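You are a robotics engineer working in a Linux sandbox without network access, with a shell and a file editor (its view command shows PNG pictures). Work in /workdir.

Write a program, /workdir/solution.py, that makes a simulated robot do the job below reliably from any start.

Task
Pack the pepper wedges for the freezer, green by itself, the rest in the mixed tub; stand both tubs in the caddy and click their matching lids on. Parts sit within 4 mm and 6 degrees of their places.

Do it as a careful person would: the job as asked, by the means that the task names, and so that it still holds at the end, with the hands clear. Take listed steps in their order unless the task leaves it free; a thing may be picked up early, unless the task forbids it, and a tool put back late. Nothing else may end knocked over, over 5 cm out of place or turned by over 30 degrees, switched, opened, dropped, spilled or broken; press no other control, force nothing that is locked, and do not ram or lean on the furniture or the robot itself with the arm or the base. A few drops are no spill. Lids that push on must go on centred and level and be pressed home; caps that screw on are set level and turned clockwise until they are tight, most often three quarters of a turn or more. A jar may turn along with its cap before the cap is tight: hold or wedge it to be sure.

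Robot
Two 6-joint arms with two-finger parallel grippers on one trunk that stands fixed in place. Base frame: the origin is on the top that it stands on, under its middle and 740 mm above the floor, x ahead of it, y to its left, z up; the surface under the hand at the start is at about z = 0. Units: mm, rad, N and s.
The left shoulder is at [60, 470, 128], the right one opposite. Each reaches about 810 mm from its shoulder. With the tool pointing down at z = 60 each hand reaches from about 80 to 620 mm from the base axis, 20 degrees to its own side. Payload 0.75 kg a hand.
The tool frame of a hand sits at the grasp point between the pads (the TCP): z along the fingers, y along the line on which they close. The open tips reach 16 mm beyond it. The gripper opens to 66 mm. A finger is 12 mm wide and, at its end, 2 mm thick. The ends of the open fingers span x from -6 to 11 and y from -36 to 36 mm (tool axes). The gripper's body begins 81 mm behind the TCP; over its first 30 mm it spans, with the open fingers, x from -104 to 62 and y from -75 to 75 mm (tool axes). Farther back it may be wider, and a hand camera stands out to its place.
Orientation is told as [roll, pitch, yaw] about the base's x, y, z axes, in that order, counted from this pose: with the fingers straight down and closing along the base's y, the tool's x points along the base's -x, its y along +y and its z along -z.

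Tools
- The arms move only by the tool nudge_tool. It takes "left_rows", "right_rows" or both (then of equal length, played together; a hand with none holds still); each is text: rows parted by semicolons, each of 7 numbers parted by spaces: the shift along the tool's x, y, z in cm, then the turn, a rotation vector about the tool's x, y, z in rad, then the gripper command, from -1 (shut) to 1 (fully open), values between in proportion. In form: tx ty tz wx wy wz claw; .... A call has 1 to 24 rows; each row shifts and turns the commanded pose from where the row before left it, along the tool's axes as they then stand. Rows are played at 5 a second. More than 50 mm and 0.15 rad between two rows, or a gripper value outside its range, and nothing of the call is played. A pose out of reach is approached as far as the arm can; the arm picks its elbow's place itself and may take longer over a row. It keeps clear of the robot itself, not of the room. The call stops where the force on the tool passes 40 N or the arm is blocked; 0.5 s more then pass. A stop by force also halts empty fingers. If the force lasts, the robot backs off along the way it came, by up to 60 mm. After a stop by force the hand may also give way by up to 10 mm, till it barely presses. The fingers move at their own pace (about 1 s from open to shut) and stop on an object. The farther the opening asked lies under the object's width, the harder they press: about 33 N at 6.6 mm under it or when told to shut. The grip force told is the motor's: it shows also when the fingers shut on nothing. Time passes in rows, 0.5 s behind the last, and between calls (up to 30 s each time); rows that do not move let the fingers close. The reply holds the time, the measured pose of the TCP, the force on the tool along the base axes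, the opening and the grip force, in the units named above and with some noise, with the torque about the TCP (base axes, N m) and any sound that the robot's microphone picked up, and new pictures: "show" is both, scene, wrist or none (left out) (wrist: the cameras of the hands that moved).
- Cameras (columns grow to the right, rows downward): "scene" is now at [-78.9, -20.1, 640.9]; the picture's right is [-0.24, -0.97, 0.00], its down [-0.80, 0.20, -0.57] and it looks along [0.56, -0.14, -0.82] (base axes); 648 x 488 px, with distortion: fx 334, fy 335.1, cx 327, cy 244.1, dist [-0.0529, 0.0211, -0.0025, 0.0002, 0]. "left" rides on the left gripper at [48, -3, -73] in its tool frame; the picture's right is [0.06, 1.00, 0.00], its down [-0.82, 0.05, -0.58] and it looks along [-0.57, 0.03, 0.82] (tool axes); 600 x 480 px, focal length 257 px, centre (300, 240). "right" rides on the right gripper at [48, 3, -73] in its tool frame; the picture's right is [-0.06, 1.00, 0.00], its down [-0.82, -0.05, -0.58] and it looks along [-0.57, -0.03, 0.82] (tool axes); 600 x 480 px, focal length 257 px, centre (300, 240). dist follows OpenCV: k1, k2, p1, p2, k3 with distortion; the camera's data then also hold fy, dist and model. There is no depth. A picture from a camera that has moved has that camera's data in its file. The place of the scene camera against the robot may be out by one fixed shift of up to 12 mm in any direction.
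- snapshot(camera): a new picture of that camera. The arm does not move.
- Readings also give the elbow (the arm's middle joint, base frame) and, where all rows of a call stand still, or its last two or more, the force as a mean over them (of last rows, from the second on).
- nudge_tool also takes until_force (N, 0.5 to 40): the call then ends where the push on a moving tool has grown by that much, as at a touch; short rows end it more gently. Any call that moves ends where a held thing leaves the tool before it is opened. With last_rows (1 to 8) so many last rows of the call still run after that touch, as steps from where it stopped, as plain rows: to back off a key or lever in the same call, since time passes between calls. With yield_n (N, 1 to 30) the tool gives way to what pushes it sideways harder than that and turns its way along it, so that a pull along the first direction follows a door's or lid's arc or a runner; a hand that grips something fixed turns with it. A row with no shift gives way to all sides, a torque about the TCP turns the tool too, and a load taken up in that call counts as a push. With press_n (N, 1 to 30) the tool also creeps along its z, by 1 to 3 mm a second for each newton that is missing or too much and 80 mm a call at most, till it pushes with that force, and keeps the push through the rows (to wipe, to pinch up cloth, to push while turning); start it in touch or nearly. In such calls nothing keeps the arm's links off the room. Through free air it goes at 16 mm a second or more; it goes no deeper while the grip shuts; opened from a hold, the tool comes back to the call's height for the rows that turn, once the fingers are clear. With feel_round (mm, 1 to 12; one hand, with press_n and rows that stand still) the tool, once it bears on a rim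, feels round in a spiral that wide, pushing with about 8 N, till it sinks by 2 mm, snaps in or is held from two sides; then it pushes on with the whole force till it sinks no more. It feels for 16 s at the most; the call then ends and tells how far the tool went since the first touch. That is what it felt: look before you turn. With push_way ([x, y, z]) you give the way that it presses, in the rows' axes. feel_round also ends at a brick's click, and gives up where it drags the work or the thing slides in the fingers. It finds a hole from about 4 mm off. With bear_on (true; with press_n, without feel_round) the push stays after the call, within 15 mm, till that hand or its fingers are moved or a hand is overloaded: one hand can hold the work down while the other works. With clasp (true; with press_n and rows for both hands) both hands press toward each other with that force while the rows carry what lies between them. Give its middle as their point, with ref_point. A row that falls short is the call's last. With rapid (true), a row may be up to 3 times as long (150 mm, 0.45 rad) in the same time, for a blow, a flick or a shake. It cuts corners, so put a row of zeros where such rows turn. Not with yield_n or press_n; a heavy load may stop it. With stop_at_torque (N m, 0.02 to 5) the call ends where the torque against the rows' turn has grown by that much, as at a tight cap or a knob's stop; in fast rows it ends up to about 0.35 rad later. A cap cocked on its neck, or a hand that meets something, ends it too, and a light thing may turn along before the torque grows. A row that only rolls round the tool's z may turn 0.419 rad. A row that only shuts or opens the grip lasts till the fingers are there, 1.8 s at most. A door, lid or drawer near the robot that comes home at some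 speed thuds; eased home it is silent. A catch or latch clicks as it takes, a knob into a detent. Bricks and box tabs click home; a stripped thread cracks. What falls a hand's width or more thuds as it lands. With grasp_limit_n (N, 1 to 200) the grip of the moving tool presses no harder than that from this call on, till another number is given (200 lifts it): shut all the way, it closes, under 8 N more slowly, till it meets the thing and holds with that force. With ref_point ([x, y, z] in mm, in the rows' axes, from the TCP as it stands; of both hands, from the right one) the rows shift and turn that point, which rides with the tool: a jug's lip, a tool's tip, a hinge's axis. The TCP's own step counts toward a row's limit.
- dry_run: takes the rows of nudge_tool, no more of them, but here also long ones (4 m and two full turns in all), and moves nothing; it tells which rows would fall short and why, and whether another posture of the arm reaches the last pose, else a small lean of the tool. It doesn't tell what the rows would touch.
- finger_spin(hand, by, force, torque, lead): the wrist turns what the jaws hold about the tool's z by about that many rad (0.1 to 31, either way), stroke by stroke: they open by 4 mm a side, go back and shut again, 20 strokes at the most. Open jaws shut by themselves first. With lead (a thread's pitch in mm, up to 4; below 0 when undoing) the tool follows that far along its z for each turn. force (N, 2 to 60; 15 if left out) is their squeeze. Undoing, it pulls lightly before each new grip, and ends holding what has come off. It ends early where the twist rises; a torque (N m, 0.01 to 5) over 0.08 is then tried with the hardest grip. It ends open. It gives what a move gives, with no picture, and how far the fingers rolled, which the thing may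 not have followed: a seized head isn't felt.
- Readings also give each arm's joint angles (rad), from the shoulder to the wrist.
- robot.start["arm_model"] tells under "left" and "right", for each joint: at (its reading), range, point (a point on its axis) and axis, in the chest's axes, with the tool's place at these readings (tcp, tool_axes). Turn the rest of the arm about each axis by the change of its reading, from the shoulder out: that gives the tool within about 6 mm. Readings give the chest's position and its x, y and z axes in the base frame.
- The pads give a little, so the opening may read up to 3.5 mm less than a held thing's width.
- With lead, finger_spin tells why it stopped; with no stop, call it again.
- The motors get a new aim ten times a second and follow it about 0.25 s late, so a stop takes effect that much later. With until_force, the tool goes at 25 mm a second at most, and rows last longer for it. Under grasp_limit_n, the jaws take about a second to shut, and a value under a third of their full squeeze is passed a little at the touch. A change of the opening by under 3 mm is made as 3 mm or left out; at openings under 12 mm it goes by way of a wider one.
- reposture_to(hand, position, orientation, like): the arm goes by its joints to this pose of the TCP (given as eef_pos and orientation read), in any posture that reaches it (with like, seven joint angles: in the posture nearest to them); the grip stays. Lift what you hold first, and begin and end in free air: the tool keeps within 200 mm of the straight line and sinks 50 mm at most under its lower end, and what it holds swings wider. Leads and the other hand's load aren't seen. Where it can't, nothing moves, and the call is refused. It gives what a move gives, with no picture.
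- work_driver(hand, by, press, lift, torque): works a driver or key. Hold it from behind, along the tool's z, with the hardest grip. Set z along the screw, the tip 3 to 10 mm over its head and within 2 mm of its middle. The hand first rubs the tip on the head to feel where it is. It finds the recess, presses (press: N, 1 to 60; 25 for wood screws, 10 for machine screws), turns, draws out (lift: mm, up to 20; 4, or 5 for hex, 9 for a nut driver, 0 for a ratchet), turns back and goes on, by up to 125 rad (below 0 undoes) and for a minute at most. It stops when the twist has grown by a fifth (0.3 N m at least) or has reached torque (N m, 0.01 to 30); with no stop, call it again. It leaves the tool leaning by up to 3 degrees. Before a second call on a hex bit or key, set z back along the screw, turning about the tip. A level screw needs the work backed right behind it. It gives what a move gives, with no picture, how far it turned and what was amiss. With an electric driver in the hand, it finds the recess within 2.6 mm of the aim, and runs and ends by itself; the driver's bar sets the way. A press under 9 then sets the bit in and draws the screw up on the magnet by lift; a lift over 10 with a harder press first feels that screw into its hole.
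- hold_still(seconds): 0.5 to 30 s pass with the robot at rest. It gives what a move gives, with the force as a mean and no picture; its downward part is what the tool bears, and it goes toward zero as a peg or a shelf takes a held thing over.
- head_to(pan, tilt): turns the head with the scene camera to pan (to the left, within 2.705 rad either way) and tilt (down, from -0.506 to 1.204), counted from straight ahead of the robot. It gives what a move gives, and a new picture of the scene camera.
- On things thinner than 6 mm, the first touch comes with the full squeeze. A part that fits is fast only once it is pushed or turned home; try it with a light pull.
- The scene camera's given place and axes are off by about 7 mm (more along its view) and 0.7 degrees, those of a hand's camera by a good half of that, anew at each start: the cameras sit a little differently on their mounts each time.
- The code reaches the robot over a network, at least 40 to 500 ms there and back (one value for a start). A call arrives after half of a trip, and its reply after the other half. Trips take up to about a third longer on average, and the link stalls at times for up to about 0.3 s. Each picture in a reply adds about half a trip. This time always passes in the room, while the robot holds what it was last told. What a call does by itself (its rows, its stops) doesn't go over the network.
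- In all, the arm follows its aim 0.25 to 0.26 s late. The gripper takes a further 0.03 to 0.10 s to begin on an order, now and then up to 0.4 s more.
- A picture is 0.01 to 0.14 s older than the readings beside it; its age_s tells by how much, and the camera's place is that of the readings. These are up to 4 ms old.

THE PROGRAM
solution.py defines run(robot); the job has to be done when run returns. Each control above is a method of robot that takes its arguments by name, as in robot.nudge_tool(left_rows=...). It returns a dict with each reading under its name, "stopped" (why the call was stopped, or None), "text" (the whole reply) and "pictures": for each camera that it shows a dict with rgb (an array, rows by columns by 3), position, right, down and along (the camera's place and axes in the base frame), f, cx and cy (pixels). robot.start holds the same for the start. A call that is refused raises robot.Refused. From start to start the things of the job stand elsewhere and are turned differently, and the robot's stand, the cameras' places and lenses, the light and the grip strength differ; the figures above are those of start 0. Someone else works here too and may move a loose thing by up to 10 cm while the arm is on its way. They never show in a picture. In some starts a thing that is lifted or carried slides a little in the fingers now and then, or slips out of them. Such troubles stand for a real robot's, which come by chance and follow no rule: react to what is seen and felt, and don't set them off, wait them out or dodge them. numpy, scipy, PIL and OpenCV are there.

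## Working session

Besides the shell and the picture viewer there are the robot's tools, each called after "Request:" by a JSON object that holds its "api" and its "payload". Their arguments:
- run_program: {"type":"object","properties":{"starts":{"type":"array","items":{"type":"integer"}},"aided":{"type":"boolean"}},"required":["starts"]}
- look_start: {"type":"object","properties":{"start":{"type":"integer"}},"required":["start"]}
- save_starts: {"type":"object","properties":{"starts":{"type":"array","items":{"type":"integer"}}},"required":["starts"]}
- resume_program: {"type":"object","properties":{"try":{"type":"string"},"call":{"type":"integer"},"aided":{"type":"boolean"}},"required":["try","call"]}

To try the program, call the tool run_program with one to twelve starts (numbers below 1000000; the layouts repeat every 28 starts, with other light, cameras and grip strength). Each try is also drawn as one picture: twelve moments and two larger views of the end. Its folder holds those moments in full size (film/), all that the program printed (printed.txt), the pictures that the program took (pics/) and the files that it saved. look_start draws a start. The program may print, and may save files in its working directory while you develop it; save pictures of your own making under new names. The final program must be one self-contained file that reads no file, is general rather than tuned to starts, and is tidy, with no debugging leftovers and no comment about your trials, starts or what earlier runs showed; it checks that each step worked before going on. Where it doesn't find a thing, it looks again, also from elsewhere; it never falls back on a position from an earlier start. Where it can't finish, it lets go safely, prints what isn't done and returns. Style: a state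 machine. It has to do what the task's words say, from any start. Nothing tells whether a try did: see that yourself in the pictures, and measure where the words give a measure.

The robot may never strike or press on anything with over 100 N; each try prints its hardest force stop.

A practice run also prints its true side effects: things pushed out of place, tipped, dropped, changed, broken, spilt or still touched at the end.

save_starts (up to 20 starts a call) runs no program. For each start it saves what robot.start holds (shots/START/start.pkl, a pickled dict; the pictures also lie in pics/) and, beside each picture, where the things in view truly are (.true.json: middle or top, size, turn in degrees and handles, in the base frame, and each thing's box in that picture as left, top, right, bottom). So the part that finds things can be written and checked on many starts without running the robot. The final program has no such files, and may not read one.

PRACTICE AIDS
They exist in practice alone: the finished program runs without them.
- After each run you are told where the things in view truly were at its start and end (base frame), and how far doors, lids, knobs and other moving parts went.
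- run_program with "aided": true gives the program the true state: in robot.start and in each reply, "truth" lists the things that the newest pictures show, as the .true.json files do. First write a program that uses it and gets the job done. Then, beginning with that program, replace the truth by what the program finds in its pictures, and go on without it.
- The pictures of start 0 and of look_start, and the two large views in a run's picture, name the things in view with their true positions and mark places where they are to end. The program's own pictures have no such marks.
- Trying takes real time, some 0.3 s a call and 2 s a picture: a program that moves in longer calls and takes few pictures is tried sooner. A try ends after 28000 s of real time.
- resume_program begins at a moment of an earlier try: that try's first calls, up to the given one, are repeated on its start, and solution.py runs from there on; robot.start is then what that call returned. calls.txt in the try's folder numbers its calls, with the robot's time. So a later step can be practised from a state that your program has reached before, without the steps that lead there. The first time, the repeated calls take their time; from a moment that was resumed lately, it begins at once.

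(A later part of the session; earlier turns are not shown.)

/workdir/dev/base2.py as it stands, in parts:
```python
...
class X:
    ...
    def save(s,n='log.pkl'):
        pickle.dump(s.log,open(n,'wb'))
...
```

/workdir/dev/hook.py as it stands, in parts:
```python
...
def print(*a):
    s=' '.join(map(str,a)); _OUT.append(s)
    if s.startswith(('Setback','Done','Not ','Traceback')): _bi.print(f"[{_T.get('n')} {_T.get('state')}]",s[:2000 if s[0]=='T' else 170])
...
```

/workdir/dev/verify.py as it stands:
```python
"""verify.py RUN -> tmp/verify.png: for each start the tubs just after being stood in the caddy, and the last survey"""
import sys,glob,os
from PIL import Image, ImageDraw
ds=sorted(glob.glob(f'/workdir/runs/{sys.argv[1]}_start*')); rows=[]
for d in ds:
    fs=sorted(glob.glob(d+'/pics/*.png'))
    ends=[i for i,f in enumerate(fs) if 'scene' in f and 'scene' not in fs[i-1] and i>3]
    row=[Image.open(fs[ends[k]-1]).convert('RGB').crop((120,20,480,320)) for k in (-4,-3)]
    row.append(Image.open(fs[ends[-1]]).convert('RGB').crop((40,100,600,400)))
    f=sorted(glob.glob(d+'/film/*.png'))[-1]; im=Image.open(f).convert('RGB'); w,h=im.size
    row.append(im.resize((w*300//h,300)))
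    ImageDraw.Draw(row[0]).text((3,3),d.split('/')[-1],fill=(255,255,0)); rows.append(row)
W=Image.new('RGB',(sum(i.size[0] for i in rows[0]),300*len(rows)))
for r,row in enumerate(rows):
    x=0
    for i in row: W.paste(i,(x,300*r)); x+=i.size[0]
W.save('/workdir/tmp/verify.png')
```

Request:
{"api": "run_program", "payload": {"starts": [5038,5039,5040,5041,5042]}}

```text
start 5038: the program ran to its end; ended at 606 s after 306 calls; force stops 0; side effects: none; picture: runs/043_start5038/film.png
truly, at the start (base frame, mm): freezer caddy middle [197.0, -100.0, 11.0], turned -180.0 degrees; green pepper tub middle [107.0, -242.0, 27.0], turned -116.0 degrees; mixed pepper tub middle [328.0, -237.0, 27.0], turned -103.0 degrees; green pepper wedge middle [188.0, 53.0, 18.0], turned -113.0 degrees; green pepper wedge middle [272.0, 192.0, 18.0], turned -147.0 degrees; green pepper wedge middle [455.0, 0.0, 8.0], turned -177.0 degrees; red pepper wedge middle [202.0, 163.0, 23.0], turned -106.0 degrees; orange pepper wedge middle [308.0, 36.0, 11.0], turned 23.0 degrees; yellow pepper wedge middle [491.0, 116.0, 8.0], turned 4.0 degrees; tub lid middle [485.0, -437.0, 13.0], turned 137.0 degrees; tub lid middle [315.0, -433.0, 13.0], turned -174.0 degrees; small white chopping board middle [278.0, 131.0, 5.0], turned -86.0 degrees; leaflet middle [582.0, -121.0, 133.0], turned -90.0 degrees; rice ball middle [393.0, 329.0, 23.0], turned 50.0 degrees; rice ball middle [323.0, 339.0, 23.0], turned -20.0 degrees; rice ball middle [253.0, 329.0, 23.0], turned -90.0 degrees
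truly, at the end (base frame, mm): freezer caddy middle [198.0, -103.0, 11.0], turned -178.0 degrees; green pepper tub middle [256.0, -100.0, 31.0], turned -111.0 degrees; mixed pepper tub middle [142.0, -107.0, 31.0], turned -88.0 degrees; yellow pepper wedge middle [159.0, -88.0, 22.0], turned -131.0 degrees; tub lid middle [256.0, -100.0, 65.0], turned -178.0 degrees; tub lid middle [142.0, -107.0, 65.0], turned -179.0 degrees; pepper roaster middle [308.0, 559.0, 16.0], turned -90.0 degrees; rice ball middle [323.0, 339.0, 23.0], turned -20.0 degrees; rice ball middle [253.0, 329.0, 23.0], turned -90.0 degrees; oblong plate middle [323.0, 334.0, 6.0], turned -90.0 degrees; rice ball middle [393.0, 329.0, 23.0], turned 50.0 degrees; leaflet middle [582.0, 539.0, 133.0], turned -90.0 degrees; cored red pepper middle [416.0, 775.0, 38.0], turned -90.0 degrees; bamboo chopping board middle [328.0, 821.0, 5.0], turned -90.0 degrees; small white chopping board middle [277.0, 129.0, 5.0], turned -85.0 degrees
Setback: the left hand stopped in row 4 (left hand): the held thing left the tool; the commanded pose is now the measured one
Done: no wedge lies loose; both tubs are in the caddy and shut.

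start 5039: the program ran to its end; ended at 532 s after 275 calls; force stops 0; side effects: none; picture: runs/043_start5039/film.png
truly, at the start (base frame, mm): freezer caddy middle [361.0, -187.0, 11.0], turned 172.0 degrees; green pepper tub middle [288.0, -342.0, 27.0], turned -97.0 degrees; mixed pepper tub middle [427.0, -324.0, 27.0], turned -91.0 degrees; green pepper wedge middle [325.0, -71.0, 8.0], turned 128.0 degrees; green pepper wedge middle [299.0, 108.0, 18.0], turned -47.0 degrees; green pepper wedge middle [390.0, 9.0, 18.0], turned 22.0 degrees; red pepper wedge middle [166.0, 41.0, 13.0], turned 145.0 degrees; orange pepper wedge middle [326.0, 23.0, 18.0], turned 138.0 degrees; yellow pepper wedge middle [422.0, 94.0, 13.0], turned -72.0 degrees; tub lid middle [591.0, -481.0, 13.0], turned 153.0 degrees; tub lid middle [251.0, -492.0, 13.0], turned 75.0 degrees; small white chopping board middle [299.0, 32.0, 5.0], turned -59.0 degrees; leaflet middle [623.0, -174.0, 133.0], turned -93.0 degrees; rice ball middle [303.0, 279.0, 23.0], turned -90.0 degrees; rice ball middle [373.0, 289.0, 23.0], turned -20.0 degrees; oblong plate middle [373.0, 284.0, 6.0], turned -90.0 degrees
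truly, at the end (base frame, mm): freezer caddy middle [357.0, -193.0, 11.0], turned 173.0 degrees; green pepper tub middle [412.0, -201.0, 31.0], turned -101.0 degrees; mixed pepper tub middle [298.0, -188.0, 31.0], turned -62.0 degrees; green pepper wedge middle [393.0, -205.0, 16.0], turned 25.0 degrees; orange pepper wedge middle [283.0, -204.0, 16.0], turned 45.0 degrees; yellow pepper wedge middle [302.0, -188.0, 21.0], turned 116.0 degrees; tub lid middle [412.0, -201.0, 65.0], turned 171.0 degrees; tub lid middle [298.0, -188.0, 65.0], turned -7.0 degrees; pepper roaster middle [358.0, 509.0, 16.0], turned -90.0 degrees; rice ball middle [303.0, 279.0, 23.0], turned -90.0 degrees; rice ball middle [373.0, 289.0, 23.0], turned -20.0 degrees; oblong plate middle [373.0, 284.0, 6.0], turned -90.0 degrees; rice ball middle [443.0, 279.0, 23.0], turned 50.0 degrees; cored red pepper middle [466.0, 726.0, 38.0], turned -90.0 degrees; leaflet middle [632.0, 489.0, 133.0], turned -90.0 degrees; bamboo chopping board middle [378.0, 771.0, 5.0], turned -90.0 degrees
Done: no wedge lies loose; both tubs are in the caddy and shut.

start 5040: the program ran to its end; ended at 592 s after 284 calls; force stops 0; side effects: none; picture: runs/043_start5040/film.png
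truly, at the start (base frame, mm): freezer caddy middle [166.0, -111.0, 11.0], turned 180.0 degrees; green pepper tub middle [156.0, -266.0, 27.0], turned 61.0 degrees; mixed pepper tub middle [327.0, -264.0, 27.0], turned -104.0 degrees; green pepper wedge middle [204.0, 3.0, 12.0], turned -147.0 degrees; green pepper wedge middle [309.0, 240.0, 8.0], turned -129.0 degrees; green pepper wedge middle [392.0, 49.0, 18.0], turned -97.0 degrees; red pepper wedge middle [156.0, 138.0, 8.0], turned 143.0 degrees; orange pepper wedge middle [254.0, 31.0, 18.0], turned -43.0 degrees; yellow pepper wedge middle [401.0, 95.0, 18.0], turned 5.0 degrees; tub lid middle [437.0, -400.0, 13.0], turned -174.0 degrees; tub lid middle [235.0, -458.0, 13.0], turned -26.0 degrees; small white chopping board middle [313.0, 80.0, 5.0], turned -78.0 degrees; leaflet middle [572.0, -102.0, 133.0], turned -92.0 degrees; rice ball middle [393.0, 329.0, 23.0], turned 50.0 degrees; rice ball middle [323.0, 339.0, 23.0], turned -20.0 degrees; rice ball middle [253.0, 329.0, 23.0], turned -90.0 degrees
truly, at the end (base frame, mm): freezer caddy middle [166.0, -116.0, 11.0], turned -179.0 degrees; green pepper tub middle [223.0, -115.0, 31.0], turned 78.0 degrees; mixed pepper tub middle [109.0, -119.0, 31.0], turned -88.0 degrees; yellow pepper wedge middle [122.0, -99.0, 23.0], turned -131.0 degrees; tub lid middle [223.0, -115.0, 65.0], turned -179.0 degrees; tub lid middle [109.0, -119.0, 65.0], turned 1.0 degrees; pepper roaster middle [308.0, 559.0, 16.0], turned -90.0 degrees; rice ball middle [323.0, 339.0, 23.0], turned -20.0 degrees; rice ball middle [253.0, 329.0, 23.0], turned -90.0 degrees; oblong plate middle [323.0, 334.0, 6.0], turned -90.0 degrees; rice ball middle [393.0,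 329.0, 23.0], turned 50.0 degrees; leaflet middle [582.0, 539.0, 133.0], turned -90.0 degrees
Done: no wedge lies loose; both tubs are in the caddy and shut.

start 5041: the program ran to its end; ended at 715 s after 367 calls; force stops 0; side effects: none; picture: runs/043_start5041/film.png
truly, at the start (base frame, mm): freezer caddy middle [352.0, -110.0, 11.0], turned -94.0 degrees; green pepper tub middle [172.0, -308.0, 27.0], turned 128.0 degrees; mixed pepper tub middle [336.0, -356.0, 27.0], turned -79.0 degrees; green pepper wedge middle [223.0, 52.0, 18.0], turned -37.0 degrees; green pepper wedge middle [302.0, 151.0, 18.0], turned -101.0 degrees; green pepper wedge middle [338.0, 87.0, 18.0], turned 92.0 degrees; red pepper wedge middle [252.0, 217.0, 8.0], turned 127.0 degrees; orange pepper wedge middle [289.0, 79.0, 18.0], turned -7.0 degrees; yellow pepper wedge middle [460.0, 144.0, 8.0], turned -88.0 degrees; tub lid middle [477.0, -439.0, 13.0], turned 21.0 degrees; tub lid middle [201.0, -146.0, 13.0], turned 63.0 degrees; small white chopping board middle [323.0, 104.0, 5.0], turned -90.0 degrees; leaflet middle [582.0, -121.0, 133.0], turned -90.0 degrees; rice ball middle [393.0, 329.0, 23.0], turned 50.0 degrees; rice ball middle [323.0, 339.0, 23.0], turned -20.0 degrees; rice ball middle [253.0, 329.0, 23.0], turned -90.0 degrees
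truly, at the end (base frame, mm): freezer caddy middle [355.0, -104.0, 11.0], turned -93.0 degrees; green pepper tub middle [357.0, -48.0, 31.0], turned 109.0 degrees; mixed pepper tub middle [352.0, -162.0, 31.0], turned -59.0 degrees; green pepper wedge middle [376.0, -48.0, 16.0], turned -148.0 degrees; red pepper wedge middle [335.0, -177.0, 16.0], turned 35.0 degrees; orange pepper wedge middle [364.0, -158.0, 16.0], turned -148.0 degrees; yellow pepper wedge middle [343.0, -141.0, 21.0], turned -114.0 degrees; tub lid middle [357.0, -48.0, 65.0], turned 86.0 degrees; tub lid middle [352.0, -162.0, 65.0], turned 86.0 degrees; pepper roaster middle [308.0, 559.0, 16.0], turned -90.0 degrees; rice ball middle [323.0, 339.0, 23.0], turned -20.0 degrees; rice ball middle [253.0, 329.0, 23.0], turned -90.0 degrees; oblong plate middle [323.0, 334.0, 6.0], turned -90.0 degrees; rice ball middle [393.0, 329.0, 23.0], turned 50.0 degrees; leaflet middle [582.0, 539.0, 133.0], turned -90.0 degrees
Setback: the load has slipped out
Setback: the left hand stopped in row 6 (left hand): the held thing left the tool; the commanded pose is now the measured one
Setback: the left hand stopped in row 13 (left hand): the held thing left the tool; the commanded pose is now the measured one
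Setback: the fingers have shut at 0 mm
Done: no wedge lies loose; both tubs are in the caddy and shut.

start 5042: the program ran to its end; ended at 752 s after 324 calls; force stops 0; side effects: none; picture: runs/043_start5042/film.png
truly, at the start (base frame, mm): freezer caddy middle [257.0, -121.0, 11.0], turned 130.0 degrees; green pepper tub middle [252.0, -317.0, 27.0], turned -83.0 degrees; mixed pepper tub middle [393.0, -343.0, 27.0], turned -89.0 degrees; green pepper wedge middle [237.0, 75.0, 18.0], turned -6.0 degrees; green pepper wedge middle [330.0, 152.0, 18.0], turned 109.0 degrees; green pepper wedge middle [429.0, 35.0, 18.0], turned -178.0 degrees; red pepper wedge middle [177.0, 103.0, 8.0], turned 29.0 degrees; orange pepper wedge middle [305.0, 46.0, 18.0], turned -27.0 degrees; yellow pepper wedge middle [382.0, 98.0, 18.0], turned 68.0 degrees; tub lid middle [530.0, -473.0, 13.0], turned -153.0 degrees; tub lid middle [219.0, -467.0, 13.0], turned -31.0 degrees; small white chopping board middle [337.0, 109.0, 5.0], turned -91.0 degrees; leaflet middle [582.0, -121.0, 133.0], turned -90.0 degrees; rice ball middle [253.0, 329.0, 23.0], turned -90.0 degrees; rice ball middle [323.0, 339.0, 23.0], turned -20.0 degrees; rice ball middle [393.0, 329.0, 23.0], turned 50.0 degrees
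truly, at the end (base frame, mm): freezer caddy middle [262.0, -122.0, 11.0], turned 129.0 degrees; green pepper tub middle [227.0, -78.0, 31.0], turned -36.0 degrees; mixed pepper tub middle [300.0, -166.0, 31.0], turned -62.0 degrees; green pepper wedge middle [228.0, -70.0, 24.0], turned 85.0 degrees; yellow pepper wedge middle [287.0, -182.0, 16.0], turned 48.0 degrees; tub lid middle [227.0, -78.0, 65.0], turned -51.0 degrees; tub lid middle [300.0, -166.0, 65.0], turned 128.0 degrees; pepper roaster middle [308.0, 559.0, 16.0], turned -90.0 degrees; rice ball middle [323.0, 339.0, 23.0], turned -20.0 degrees; rice ball middle [253.0, 329.0, 23.0], turned -90.0 degrees; oblong plate middle [323.0, 334.0, 6.0], turned -90.0 degrees; rice ball middle [393.0, 329.0, 23.0], turned 50.0 degrees; leaflet middle [582.0, 539.0, 133.0], turned -90.0 degrees; cored red pepper middle [416.0, 775.0, 38.0], turned -90.0 degrees; bamboo chopping board middle [328.0, 821.0, 5.0], turned -90.0 degrees
Done: no wedge lies loose; both tubs are in the caddy and shut.
```

```bash
cd /workdir && python3 dev/verify.py 043
```

```text
(no output)
```

View /workdir/tmp/verify.png

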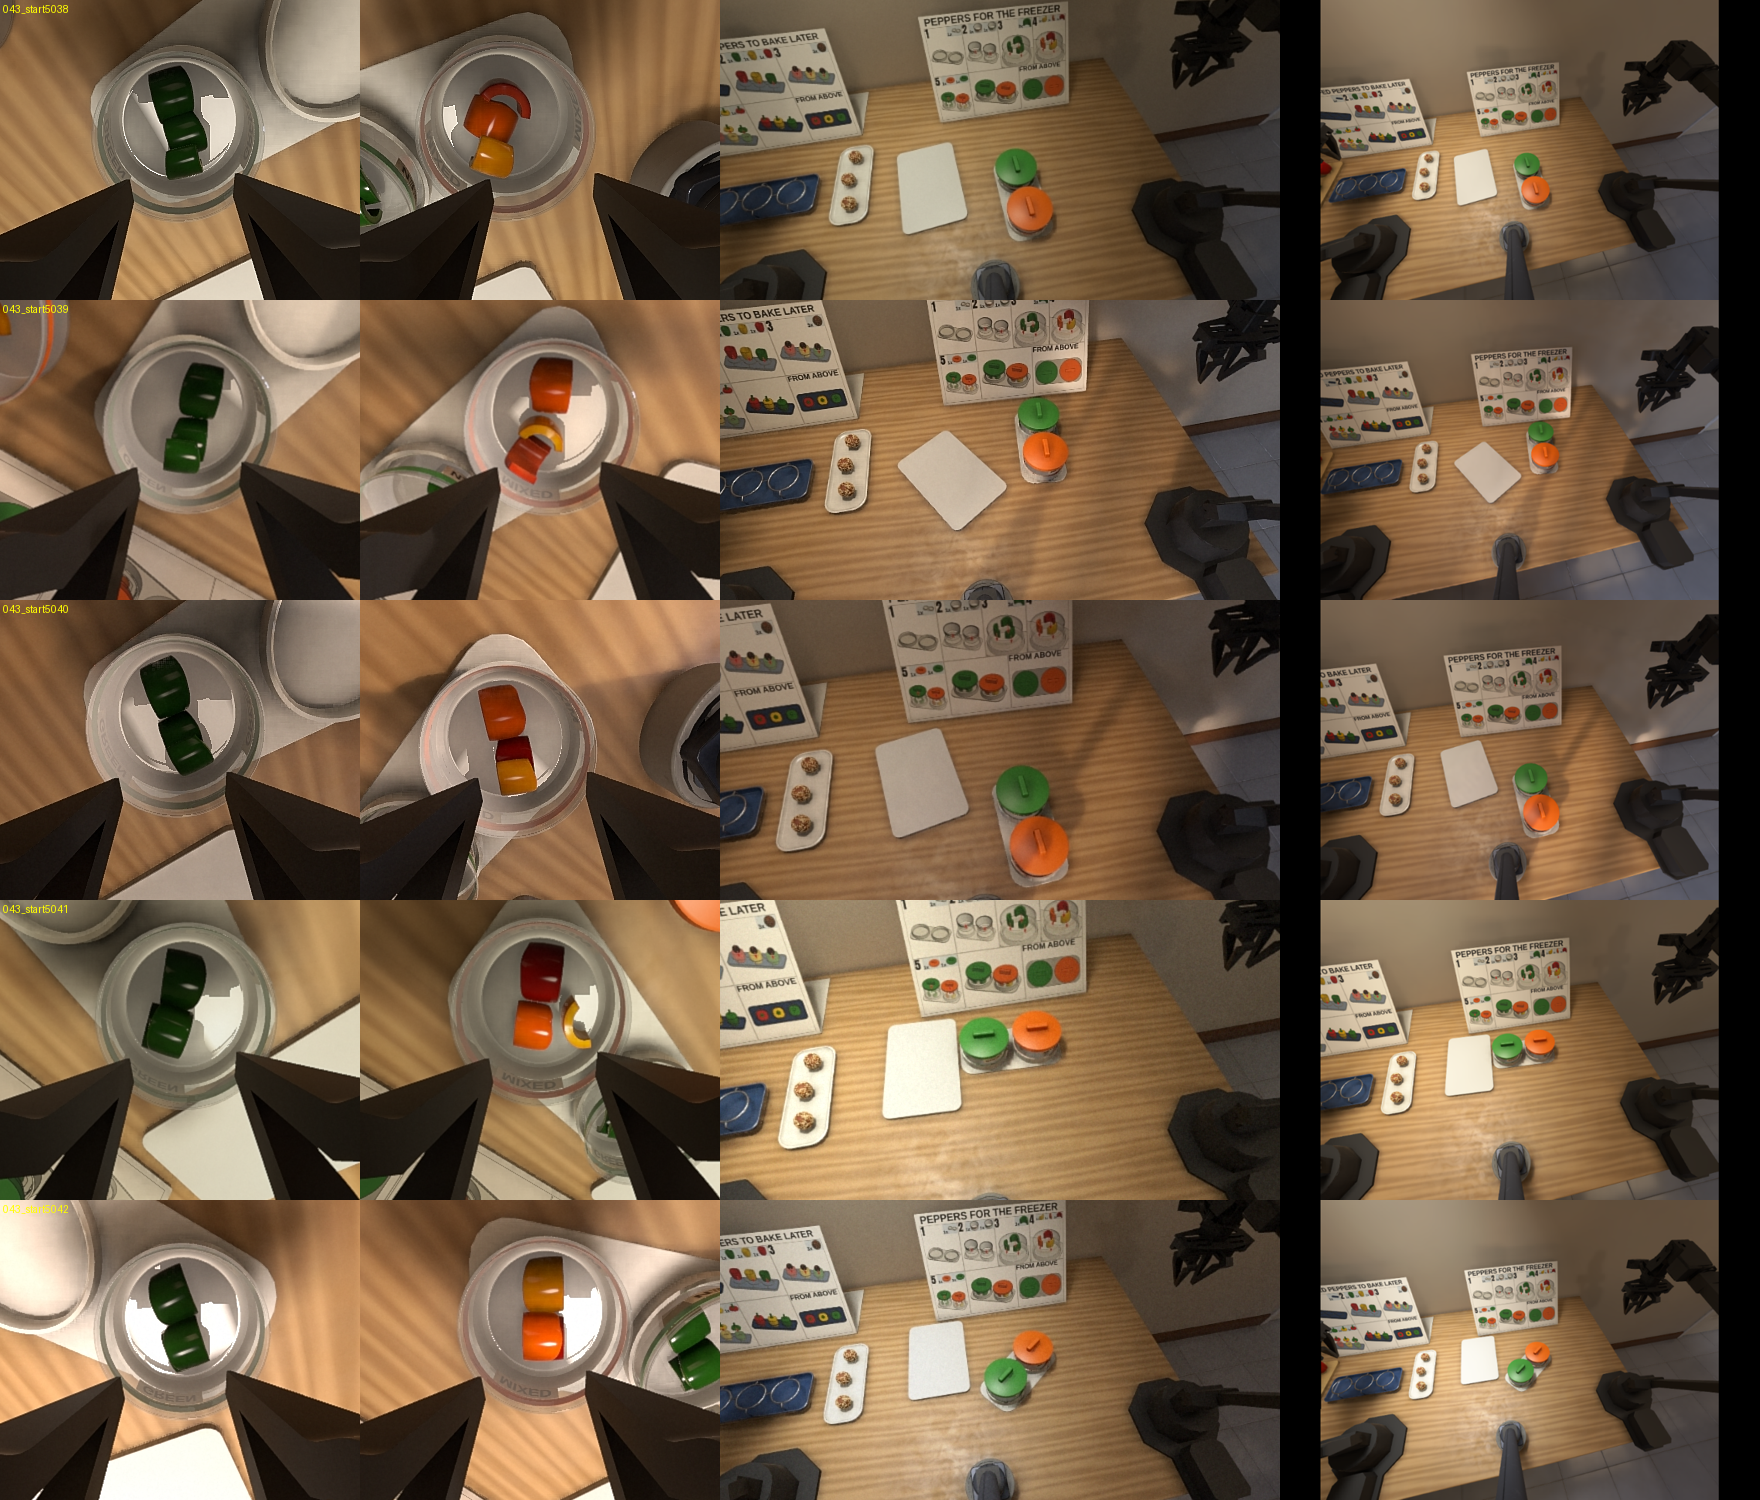

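```bash
cd /workdir && cat > dev/green.py <<'E'
"""green.py RUNDIR... -> tmp/green.png: all right-hand pictures in which a tub with green inside is under the hand (brightened)"""
import sys,glob
import numpy as np
from PIL import Image, ImageDraw
rows=[]
for d in sys.argv[1:]:
    fs=sorted(glob.glob(d+'/pics/*right*.png')); row=[]
    for f in fs:
        im=Image.open(f).convert('RGB').crop((190,50,410,270)); a=np.asarray(im).astype(float)
        g=(a[...,1]>1.35*a[...,0]+3)&(a[...,1]>1.35*a[...,2]+3)
        wood=(a[...,0]>1.5*a[...,2])&(a[...,0]>90)
        if 500<g.sum()<7000 and wood.mean()<0.3:
            im=Image.fromarray((255*(a/255)**0.55).astype(np.uint8)); ImageDraw.Draw(im).text((2,2),f.split('/')[-1][:3],fill=(255,0,0)); row.append(im)
    rows+= [row[i:i+8] for i in range(0,len(row),8)]+[[]]
rows=[r for r in rows if r]
W=Image.new('RGB',(220*8,220*len(rows)))
for r,row in enumerate(rows):
    for c,i in enumerate(row): W.paste(i,(220*c,220*r))
W.save('/workdir/tmp/green.png'); print(W.size)
E
python3 dev/green.py runs/043_start5041 runs/043_start5042
```

```text
(1760, 660)
```

View /workdir/tmp/green.png

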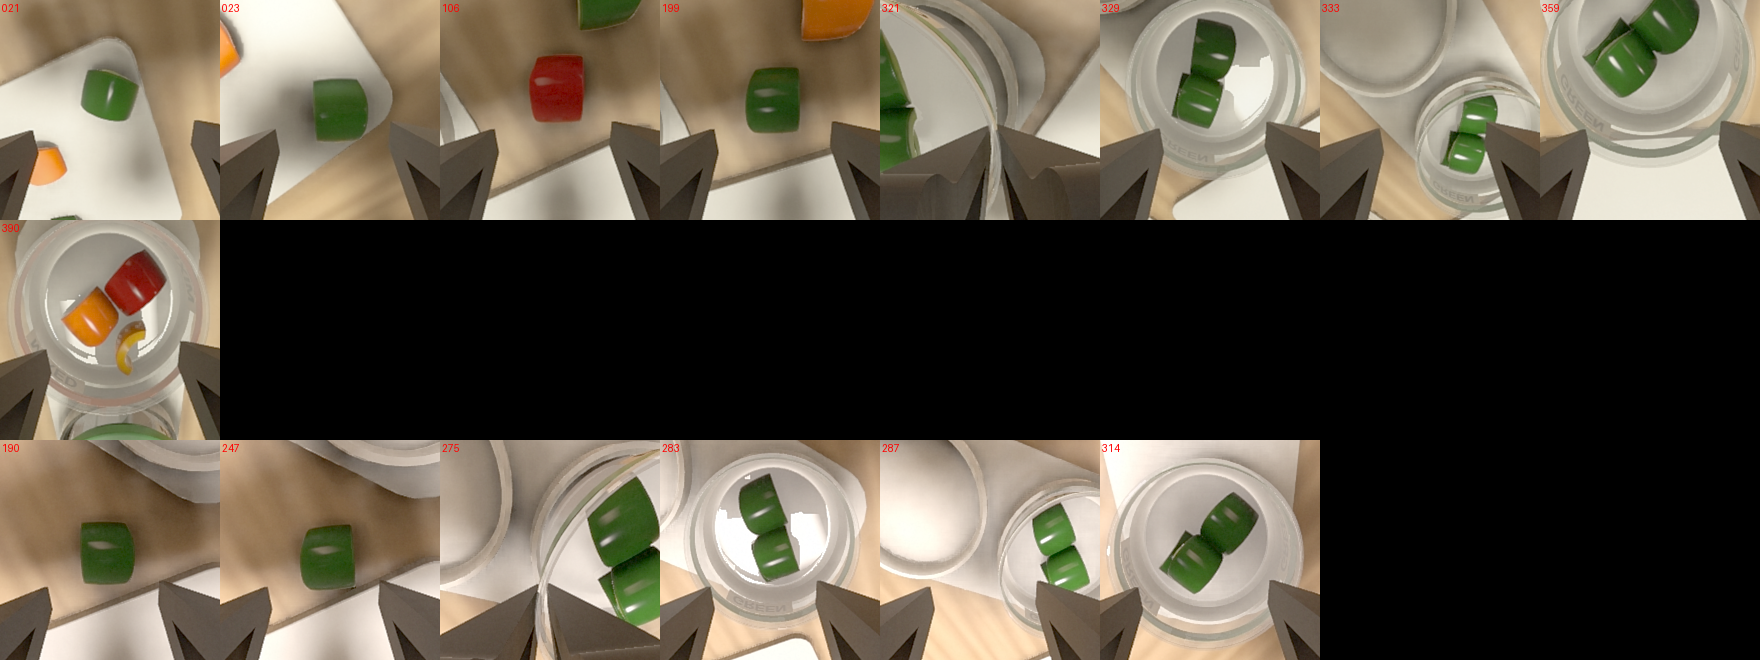

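Request:
{"api": "run_program", "payload": {"starts": [5043,5044,5045,5046,5047]}}

```text
start 5043: the program ran to its end; ended at 482 s after 268 calls; force stops 0; side effects: none; picture: runs/044_start5043/film.png
truly, at the start (base frame, mm): freezer caddy middle [308.0, -172.0, 11.0], turned -84.0 degrees; green pepper tub middle [238.0, -369.0, 27.0], turned -1.0 degrees; mixed pepper tub middle [396.0, -365.0, 27.0], turned -91.0 degrees; green pepper wedge middle [189.0, -81.0, 8.0], turned 141.0 degrees; green pepper wedge middle [286.0, 115.0, 23.0], turned 104.0 degrees; green pepper wedge middle [378.0, -13.0, 13.0], turned -110.0 degrees; red pepper wedge middle [213.0, 109.0, 18.0], turned -126.0 degrees; orange pepper wedge middle [294.0, 40.0, 18.0], turned 20.0 degrees; yellow pepper wedge middle [327.0, 83.0, 18.0], turned -178.0 degrees; tub lid middle [499.0, -520.0, 13.0], turned -28.0 degrees; tub lid middle [279.0, -507.0, 13.0], turned 161.0 degrees; small white chopping board middle [280.0, 76.0, 5.0], turned -96.0 degrees; leaflet middle [570.0, -132.0, 133.0], turned -90.0 degrees; rice ball middle [253.0, 279.0, 23.0], turned -90.0 degrees; rice ball middle [323.0, 289.0, 23.0], turned -20.0 degrees; rice ball middle [393.0, 279.0, 23.0], turned 50.0 degrees
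truly, at the end (base frame, mm): freezer caddy middle [308.0, -176.0, 11.0], turned -83.0 degrees; green pepper tub middle [303.0, -119.0, 31.0], turned 12.0 degrees; mixed pepper tub middle [316.0, -234.0, 31.0], turned -67.0 degrees; green pepper wedge middle [298.0, -111.0, 22.0], turned -35.0 degrees; red pepper wedge middle [325.0, -231.0, 23.0], turned -136.0 degrees; orange pepper wedge middle [300.0, -247.0, 16.0], turned 35.0 degrees; yellow pepper wedge middle [331.0, -219.0, 16.0], turned 50.0 degrees; tub lid middle [303.0, -119.0, 65.0], turned 96.0 degrees; tub lid middle [316.0, -234.0, 65.0], turned -83.0 degrees; pepper roaster middle [308.0, 509.0, 16.0], turned -90.0 degrees; rice ball middle [323.0, 289.0, 23.0], turned -20.0 degrees; rice ball middle [253.0, 279.0, 23.0], turned -90.0 degrees; oblong plate middle [323.0, 284.0, 6.0], turned -90.0 degrees; rice ball middle [393.0, 279.0, 23.0], turned 50.0 degrees; leaflet middle [582.0, 489.0, 133.0], turned -90.0 degrees; bamboo chopping board middle [328.0, 771.0, 5.0], turned -90.0 degrees
Done: no wedge lies loose; both tubs are in the caddy and shut.

start 5044: the program ran to its end; ended at 611 s after 309 calls; force stops 0; side effects: none; picture: runs/044_start5044/film.png
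truly, at the start (base frame, mm): freezer caddy middle [358.0, -121.0, 11.0], turned -90.0 degrees; green pepper tub middle [179.0, -335.0, 27.0], turned 23.0 degrees; mixed pepper tub middle [328.0, -337.0, 27.0], turned 175.0 degrees; green pepper wedge middle [226.0, 40.0, 8.0], turned 18.0 degrees; green pepper wedge middle [388.0, 133.0, 23.0], turned 112.0 degrees; green pepper wedge middle [404.0, 76.0, 18.0], turned -143.0 degrees; red pepper wedge middle [293.0, 103.0, 18.0], turned 41.0 degrees; orange pepper wedge middle [381.0, 28.0, 18.0], turned -147.0 degrees; yellow pepper wedge middle [440.0, 141.0, 18.0], turned 43.0 degrees; tub lid middle [541.0, -456.0, 13.0], turned 113.0 degrees; tub lid middle [173.0, -112.0, 13.0], turned -112.0 degrees; small white chopping board middle [387.0, 93.0, 5.0], turned -88.0 degrees; rice ball middle [303.0, 329.0, 23.0], turned -90.0 degrees; rice ball middle [373.0, 339.0, 23.0], turned -20.0 degrees; rice ball middle [443.0, 329.0, 23.0], turned 50.0 degrees; oblong plate middle [373.0, 334.0, 6.0], turned -90.0 degrees
truly, at the end (base frame, mm): freezer caddy middle [364.0, -134.0, 11.0], turned -90.0 degrees; green pepper tub middle [363.0, -78.0, 31.0], turned 7.0 degrees; mixed pepper tub middle [364.0, -193.0, 31.0], turned -166.0 degrees; orange pepper wedge middle [368.0, -189.0, 24.0], turned 42.0 degrees; yellow pepper wedge middle [348.0, -209.0, 16.0], turned -129.0 degrees; tub lid middle [363.0, -78.0, 65.0], turned -91.0 degrees; tub lid middle [364.0, -193.0, 65.0], turned -90.0 degrees; pepper roaster middle [358.0, 559.0, 16.0], turned -90.0 degrees; rice ball middle [303.0, 329.0, 23.0], turned -90.0 degrees; rice ball middle [373.0, 339.0, 23.0], turned -20.0 degrees; oblong plate middle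 [373.0, 334.0, 6.0], turned -90.0 degrees; rice ball middle [443.0, 329.0, 23.0], turned 50.0 degrees; cored yellow pepper middle [290.0, 776.0, 38.0], turned -84.0 degrees; cored green pepper middle [378.0, 776.0, 38.0], turned -78.0 degrees; leaflet middle [632.0, 539.0, 133.0], turned -90.0 degrees; cored red pepper middle [466.0, 776.0, 38.0], turned -90.0 degrees
Done: no wedge lies loose; both tubs are in the caddy and shut.

start 5045: the program ran to its end; ended at 531 s after 283 calls; force stops 0; side effects: none; picture: runs/044_start5045/film.png
truly, at the start (base frame, mm): freezer caddy middle [287.0, -168.0, 11.0], turned 36.0 degrees; green pepper tub middle [308.0, -357.0, 27.0], turned -90.0 degrees; mixed pepper tub middle [463.0, -383.0, 27.0], turned -85.0 degrees; green pepper wedge middle [246.0, 48.0, 18.0], turned -56.0 degrees; green pepper wedge middle [297.0, 64.0, 18.0], turned -127.0 degrees; green pepper wedge middle [479.0, -72.0, 8.0], turned -49.0 degrees; red pepper wedge middle [275.0, 153.0, 18.0], turned -154.0 degrees; orange pepper wedge middle [363.0, 33.0, 18.0], turned 95.0 degrees; yellow pepper wedge middle [465.0, 83.0, 18.0], turned 45.0 degrees; tub lid middle [461.0, -542.0, 13.0], turned 139.0 degrees; tub lid middle [259.0, -497.0, 13.0], turned -22.0 degrees; small white chopping board middle [353.0, 67.0, 5.0], turned -98.0 degrees; rice ball middle [303.0, 279.0, 23.0], turned -90.0 degrees; rice ball middle [373.0, 289.0, 23.0], turned -20.0 degrees; rice ball middle [443.0, 279.0, 23.0], turned 50.0 degrees; oblong plate middle [373.0, 284.0, 6.0], turned -90.0 degrees
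truly, at the end (base frame, mm): freezer caddy middle [287.0, -168.0, 11.0], turned 36.0 degrees; green pepper tub middle [334.0, -136.0, 31.0], turned -74.0 degrees; mixed pepper tub middle [240.0, -203.0, 31.0], turned -39.0 degrees; green pepper wedge middle [348.0, -129.0, 16.0], turned -142.0 degrees; green pepper wedge middle [320.0, -149.0, 16.0], turned -141.0 degrees; red pepper wedge middle [252.0, -191.0, 27.0], turned 56.0 degrees; orange pepper wedge middle [251.0, -190.0, 16.0], turned 57.0 degrees; yellow pepper wedge middle [227.0, -220.0, 16.0], turned 59.0 degrees; tub lid middle [334.0, -136.0, 65.0], turned -143.0 degrees; tub lid middle [240.0, -203.0, 65.0], turned 37.0 degrees; pepper roaster middle [358.0, 509.0, 16.0], turned -90.0 degrees; rice ball middle [303.0, 279.0, 23.0], turned -90.0 degrees; cored yellow pepper middle [290.0, 726.0, 38.0], turned -84.0 degrees; rice ball middle [373.0, 289.0, 23.0], turned -20.0 degrees; cored green pepper middle [378.0, 726.0, 38.0], turned -78.0 degrees; oblong plate middle [373.0, 284.0, 6.0], turned -90.0 degrees
Done: no wedge lies loose; both tubs are in the caddy and shut.

start 5046: the program ran to its end; ended at 625 s after 328 calls; force stops 0; side effects: none; picture: runs/044_start5046/film.png
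truly, at the start (base frame, mm): freezer caddy middle [329.0, -116.0, 11.0], turned 86.0 degrees; green pepper tub middle [115.0, -290.0, 27.0], turned -115.0 degrees; mixed pepper tub middle [364.0, -323.0, 27.0], turned -104.0 degrees; green pepper wedge middle [155.0, 100.0, 8.0], turned 28.0 degrees; green pepper wedge middle [325.0, 144.0, 23.0], turned 110.0 degrees; green pepper wedge middle [401.0, 68.0, 23.0], turned -120.0 degrees; red pepper wedge middle [270.0, 192.0, 13.0], turned -97.0 degrees; orange pepper wedge middle [331.0, 74.0, 18.0], turned 92.0 degrees; yellow pepper wedge middle [362.0, 229.0, 8.0], turned -145.0 degrees; tub lid middle [489.0, -466.0, 13.0], turned -78.0 degrees; tub lid middle [251.0, -464.0, 13.0], turned -162.0 degrees; small white chopping board middle [323.0, 104.0, 5.0], turned -90.0 degrees; leaflet middle [567.0, -126.0, 133.0], turned -92.0 degrees; rice ball middle [393.0, 329.0, 23.0], turned 50.0 degrees; rice ball middle [323.0, 339.0, 23.0], turned -20.0 degrees; rice ball middle [253.0, 329.0, 23.0], turned -90.0 degrees
truly, at the end (base frame, mm): freezer caddy middle [330.0, -118.0, 11.0], turned 87.0 degrees; green pepper tub middle [333.0, -61.0, 31.0], turned -112.0 degrees; mixed pepper tub middle [327.0, -177.0, 31.0], turned -73.0 degrees; green pepper wedge middle [343.0, -55.0, 21.0], turned 173.0 degrees; yellow pepper wedge middle [316.0, -196.0, 16.0], turned 58.0 degrees; tub lid middle [333.0, -61.0, 65.0], turned 86.0 degrees; tub lid middle [327.0, -177.0, 65.0], turned -94.0 degrees; pepper roaster middle [308.0, 559.0, 16.0], turned -90.0 degrees; rice ball middle [323.0, 339.0, 23.0], turned -20.0 degrees; rice ball middle [253.0, 329.0, 23.0], turned -90.0 degrees; oblong plate middle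 [323.0, 334.0, 6.0], turned -90.0 degrees; rice ball middle [393.0, 329.0, 23.0], turned 50.0 degrees; leaflet middle [582.0, 539.0, 133.0], turned -90.0 degrees; cored yellow pepper middle [240.0, 776.0, 38.0], turned -84.0 degrees; cored green pepper middle [328.0, 776.0, 38.0], turned -78.0 degrees; cored red pepper middle [416.0, 775.0, 38.0], turned -90.0 degrees
Done: no wedge lies loose; both tubs are in the caddy and shut.

start 5047: the program ran to its end; ended at 473 s after 268 calls; force stops 0; side effects: none; picture: runs/044_start5047/film.png
truly, at the start (base frame, mm): freezer caddy middle [250.0, -152.0, 11.0], turned -87.0 degrees; green pepper tub middle [261.0, -369.0, 27.0], turned -100.0 degrees; mixed pepper tub middle [434.0, -181.0, 27.0], turned 59.0 degrees; green pepper wedge middle [206.0, 32.0, 8.0], turned -29.0 degrees; green pepper wedge middle [385.0, 134.0, 18.0], turned 139.0 degrees; green pepper wedge middle [471.0, -20.0, 13.0], turned -136.0 degrees; red pepper wedge middle [260.0, 154.0, 8.0], turned -60.0 degrees; orange pepper wedge middle [353.0, 0.0, 18.0], turned 45.0 degrees; yellow pepper wedge middle [451.0, 115.0, 18.0], turned -133.0 degrees; tub lid middle [440.0, -401.0, 13.0], turned -78.0 degrees; tub lid middle [263.0, -515.0, 13.0], turned 108.0 degrees; small white chopping board middle [394.0, 68.0, 5.0], turned -91.0 degrees; rice ball middle [303.0, 279.0, 23.0], turned -90.0 degrees; leaflet middle [632.0, -171.0, 133.0], turned -90.0 degrees; rice ball middle [373.0, 289.0, 23.0], turned -20.0 degrees; rice ball middle [443.0, 279.0, 23.0], turned 50.0 degrees
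truly, at the end (base frame, mm): freezer caddy middle [251.0, -152.0, 11.0], turned -87.0 degrees; green pepper tub middle [250.0, -95.0, 31.0], turned -71.0 degrees; mixed pepper tub middle [255.0, -209.0, 31.0], turned 75.0 degrees; green pepper wedge middle [267.0, -75.0, 23.0], turned 72.0 degrees; orange pepper wedge middle [243.0, -227.0, 16.0], turned 50.0 degrees; yellow pepper wedge middle [261.0, -193.0, 16.0], turned 70.0 degrees; tub lid middle [250.0, -95.0, 65.0], turned 92.0 degrees; tub lid middle [255.0, -209.0, 65.0], turned -87.0 degrees; pepper roaster middle [358.0, 509.0, 16.0], turned -90.0 degrees; rice ball middle [303.0, 279.0, 23.0], turned -90.0 degrees; rice ball middle [373.0, 289.0, 23.0], turned -20.0 degrees; oblong plate middle [373.0, 284.0, 6.0], turned -90.0 degrees; rice ball middle [443.0, 279.0, 23.0], turned 50.0 degrees; leaflet middle [632.0, 489.0, 133.0], turned -90.0 degrees
Done: no wedge lies loose; both tubs are in the caddy and shut.
```

```bash
cd /workdir && cat runs/043_start5041/printed.txt && ls runs/043_start5041/pics | grep png | tr '\n' ' ' | cut -c1-2000
```

```text
Setback: the load has slipped out
Setback: the left hand stopped in row 6 (left hand): the held thing left the tool; the commanded pose is now the measured one
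Setback: the left hand stopped in row 13 (left hand): the held thing left the tool; the commanded pose is now the measured one
Setback: the fingers have shut at 0 mm
Done: no wedge lies loose; both tubs are in the caddy and shut.
000_left.png 000_right.png 000_scene.png 004_scene.png 006_left.png 010_right.png 013_right.png 015_right.png 018_scene.png 021_right.png 023_right.png 036_right.png 044_right.png 048_left.png 051_left.png 068_left.png 071_left.png 086_left.png 088_left.png 102_scene.png 104_right.png 106_right.png 116_right.png 122_right.png 124_right.png 126_right.png 136_right.png 141_right.png 145_left.png 147_left.png 162_left.png 164_left.png 179_left.png 181_left.png 195_scene.png 197_right.png 199_right.png 208_right.png 213_right.png 216_right.png 218_right.png 226_right.png 232_right.png 236_left.png 239_left.png 253_scene.png 255_left.png 257_left.png 259_left.png 269_scene.png 271_left.png 273_left.png 288_right.png 290_right.png 292_right.png 301_right.png 306_right.png 308_scene.png 310_right.png 312_right.png 314_right.png 321_right.png 329_right.png 331_scene.png 333_right.png 335_right.png 337_right.png 344_right.png 352_right.png 354_scene.png 356_right.png 359_right.png 361_right.png 369_right.png 384_right.png 386_scene.png 388_right.png 390_right.png 392_right.png 399_right.png 412_right.png 414_scene.png 
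```

```bash
cd /workdir && python3 dev/verify.py 044 && python3 - <<'E'
from PIL import Image, ImageDraw
d='runs/043_start5041/pics/'
names='086_left 088_left 102_scene 179_left 181_left 195_scene 236_left 239_left 253_scene 257_left 259_left 269_scene'.split()
W=Image.new('RGB',(6*300,2*300))
for k,n in enumerate(names):
    im=Image.open(d+n+'.png').convert('RGB')
    im=im.crop((150,30,450,330)) if 'left' in n else im.crop((120,130,320,330)).resize((300,300))
    ImageDraw.Draw(im).text((3,3),n,fill=(255,0,0)); W.paste(im,(300*(k%6),300*(k//6)))
W.save('tmp/slips.png')
E
```

```text
(no output)
```

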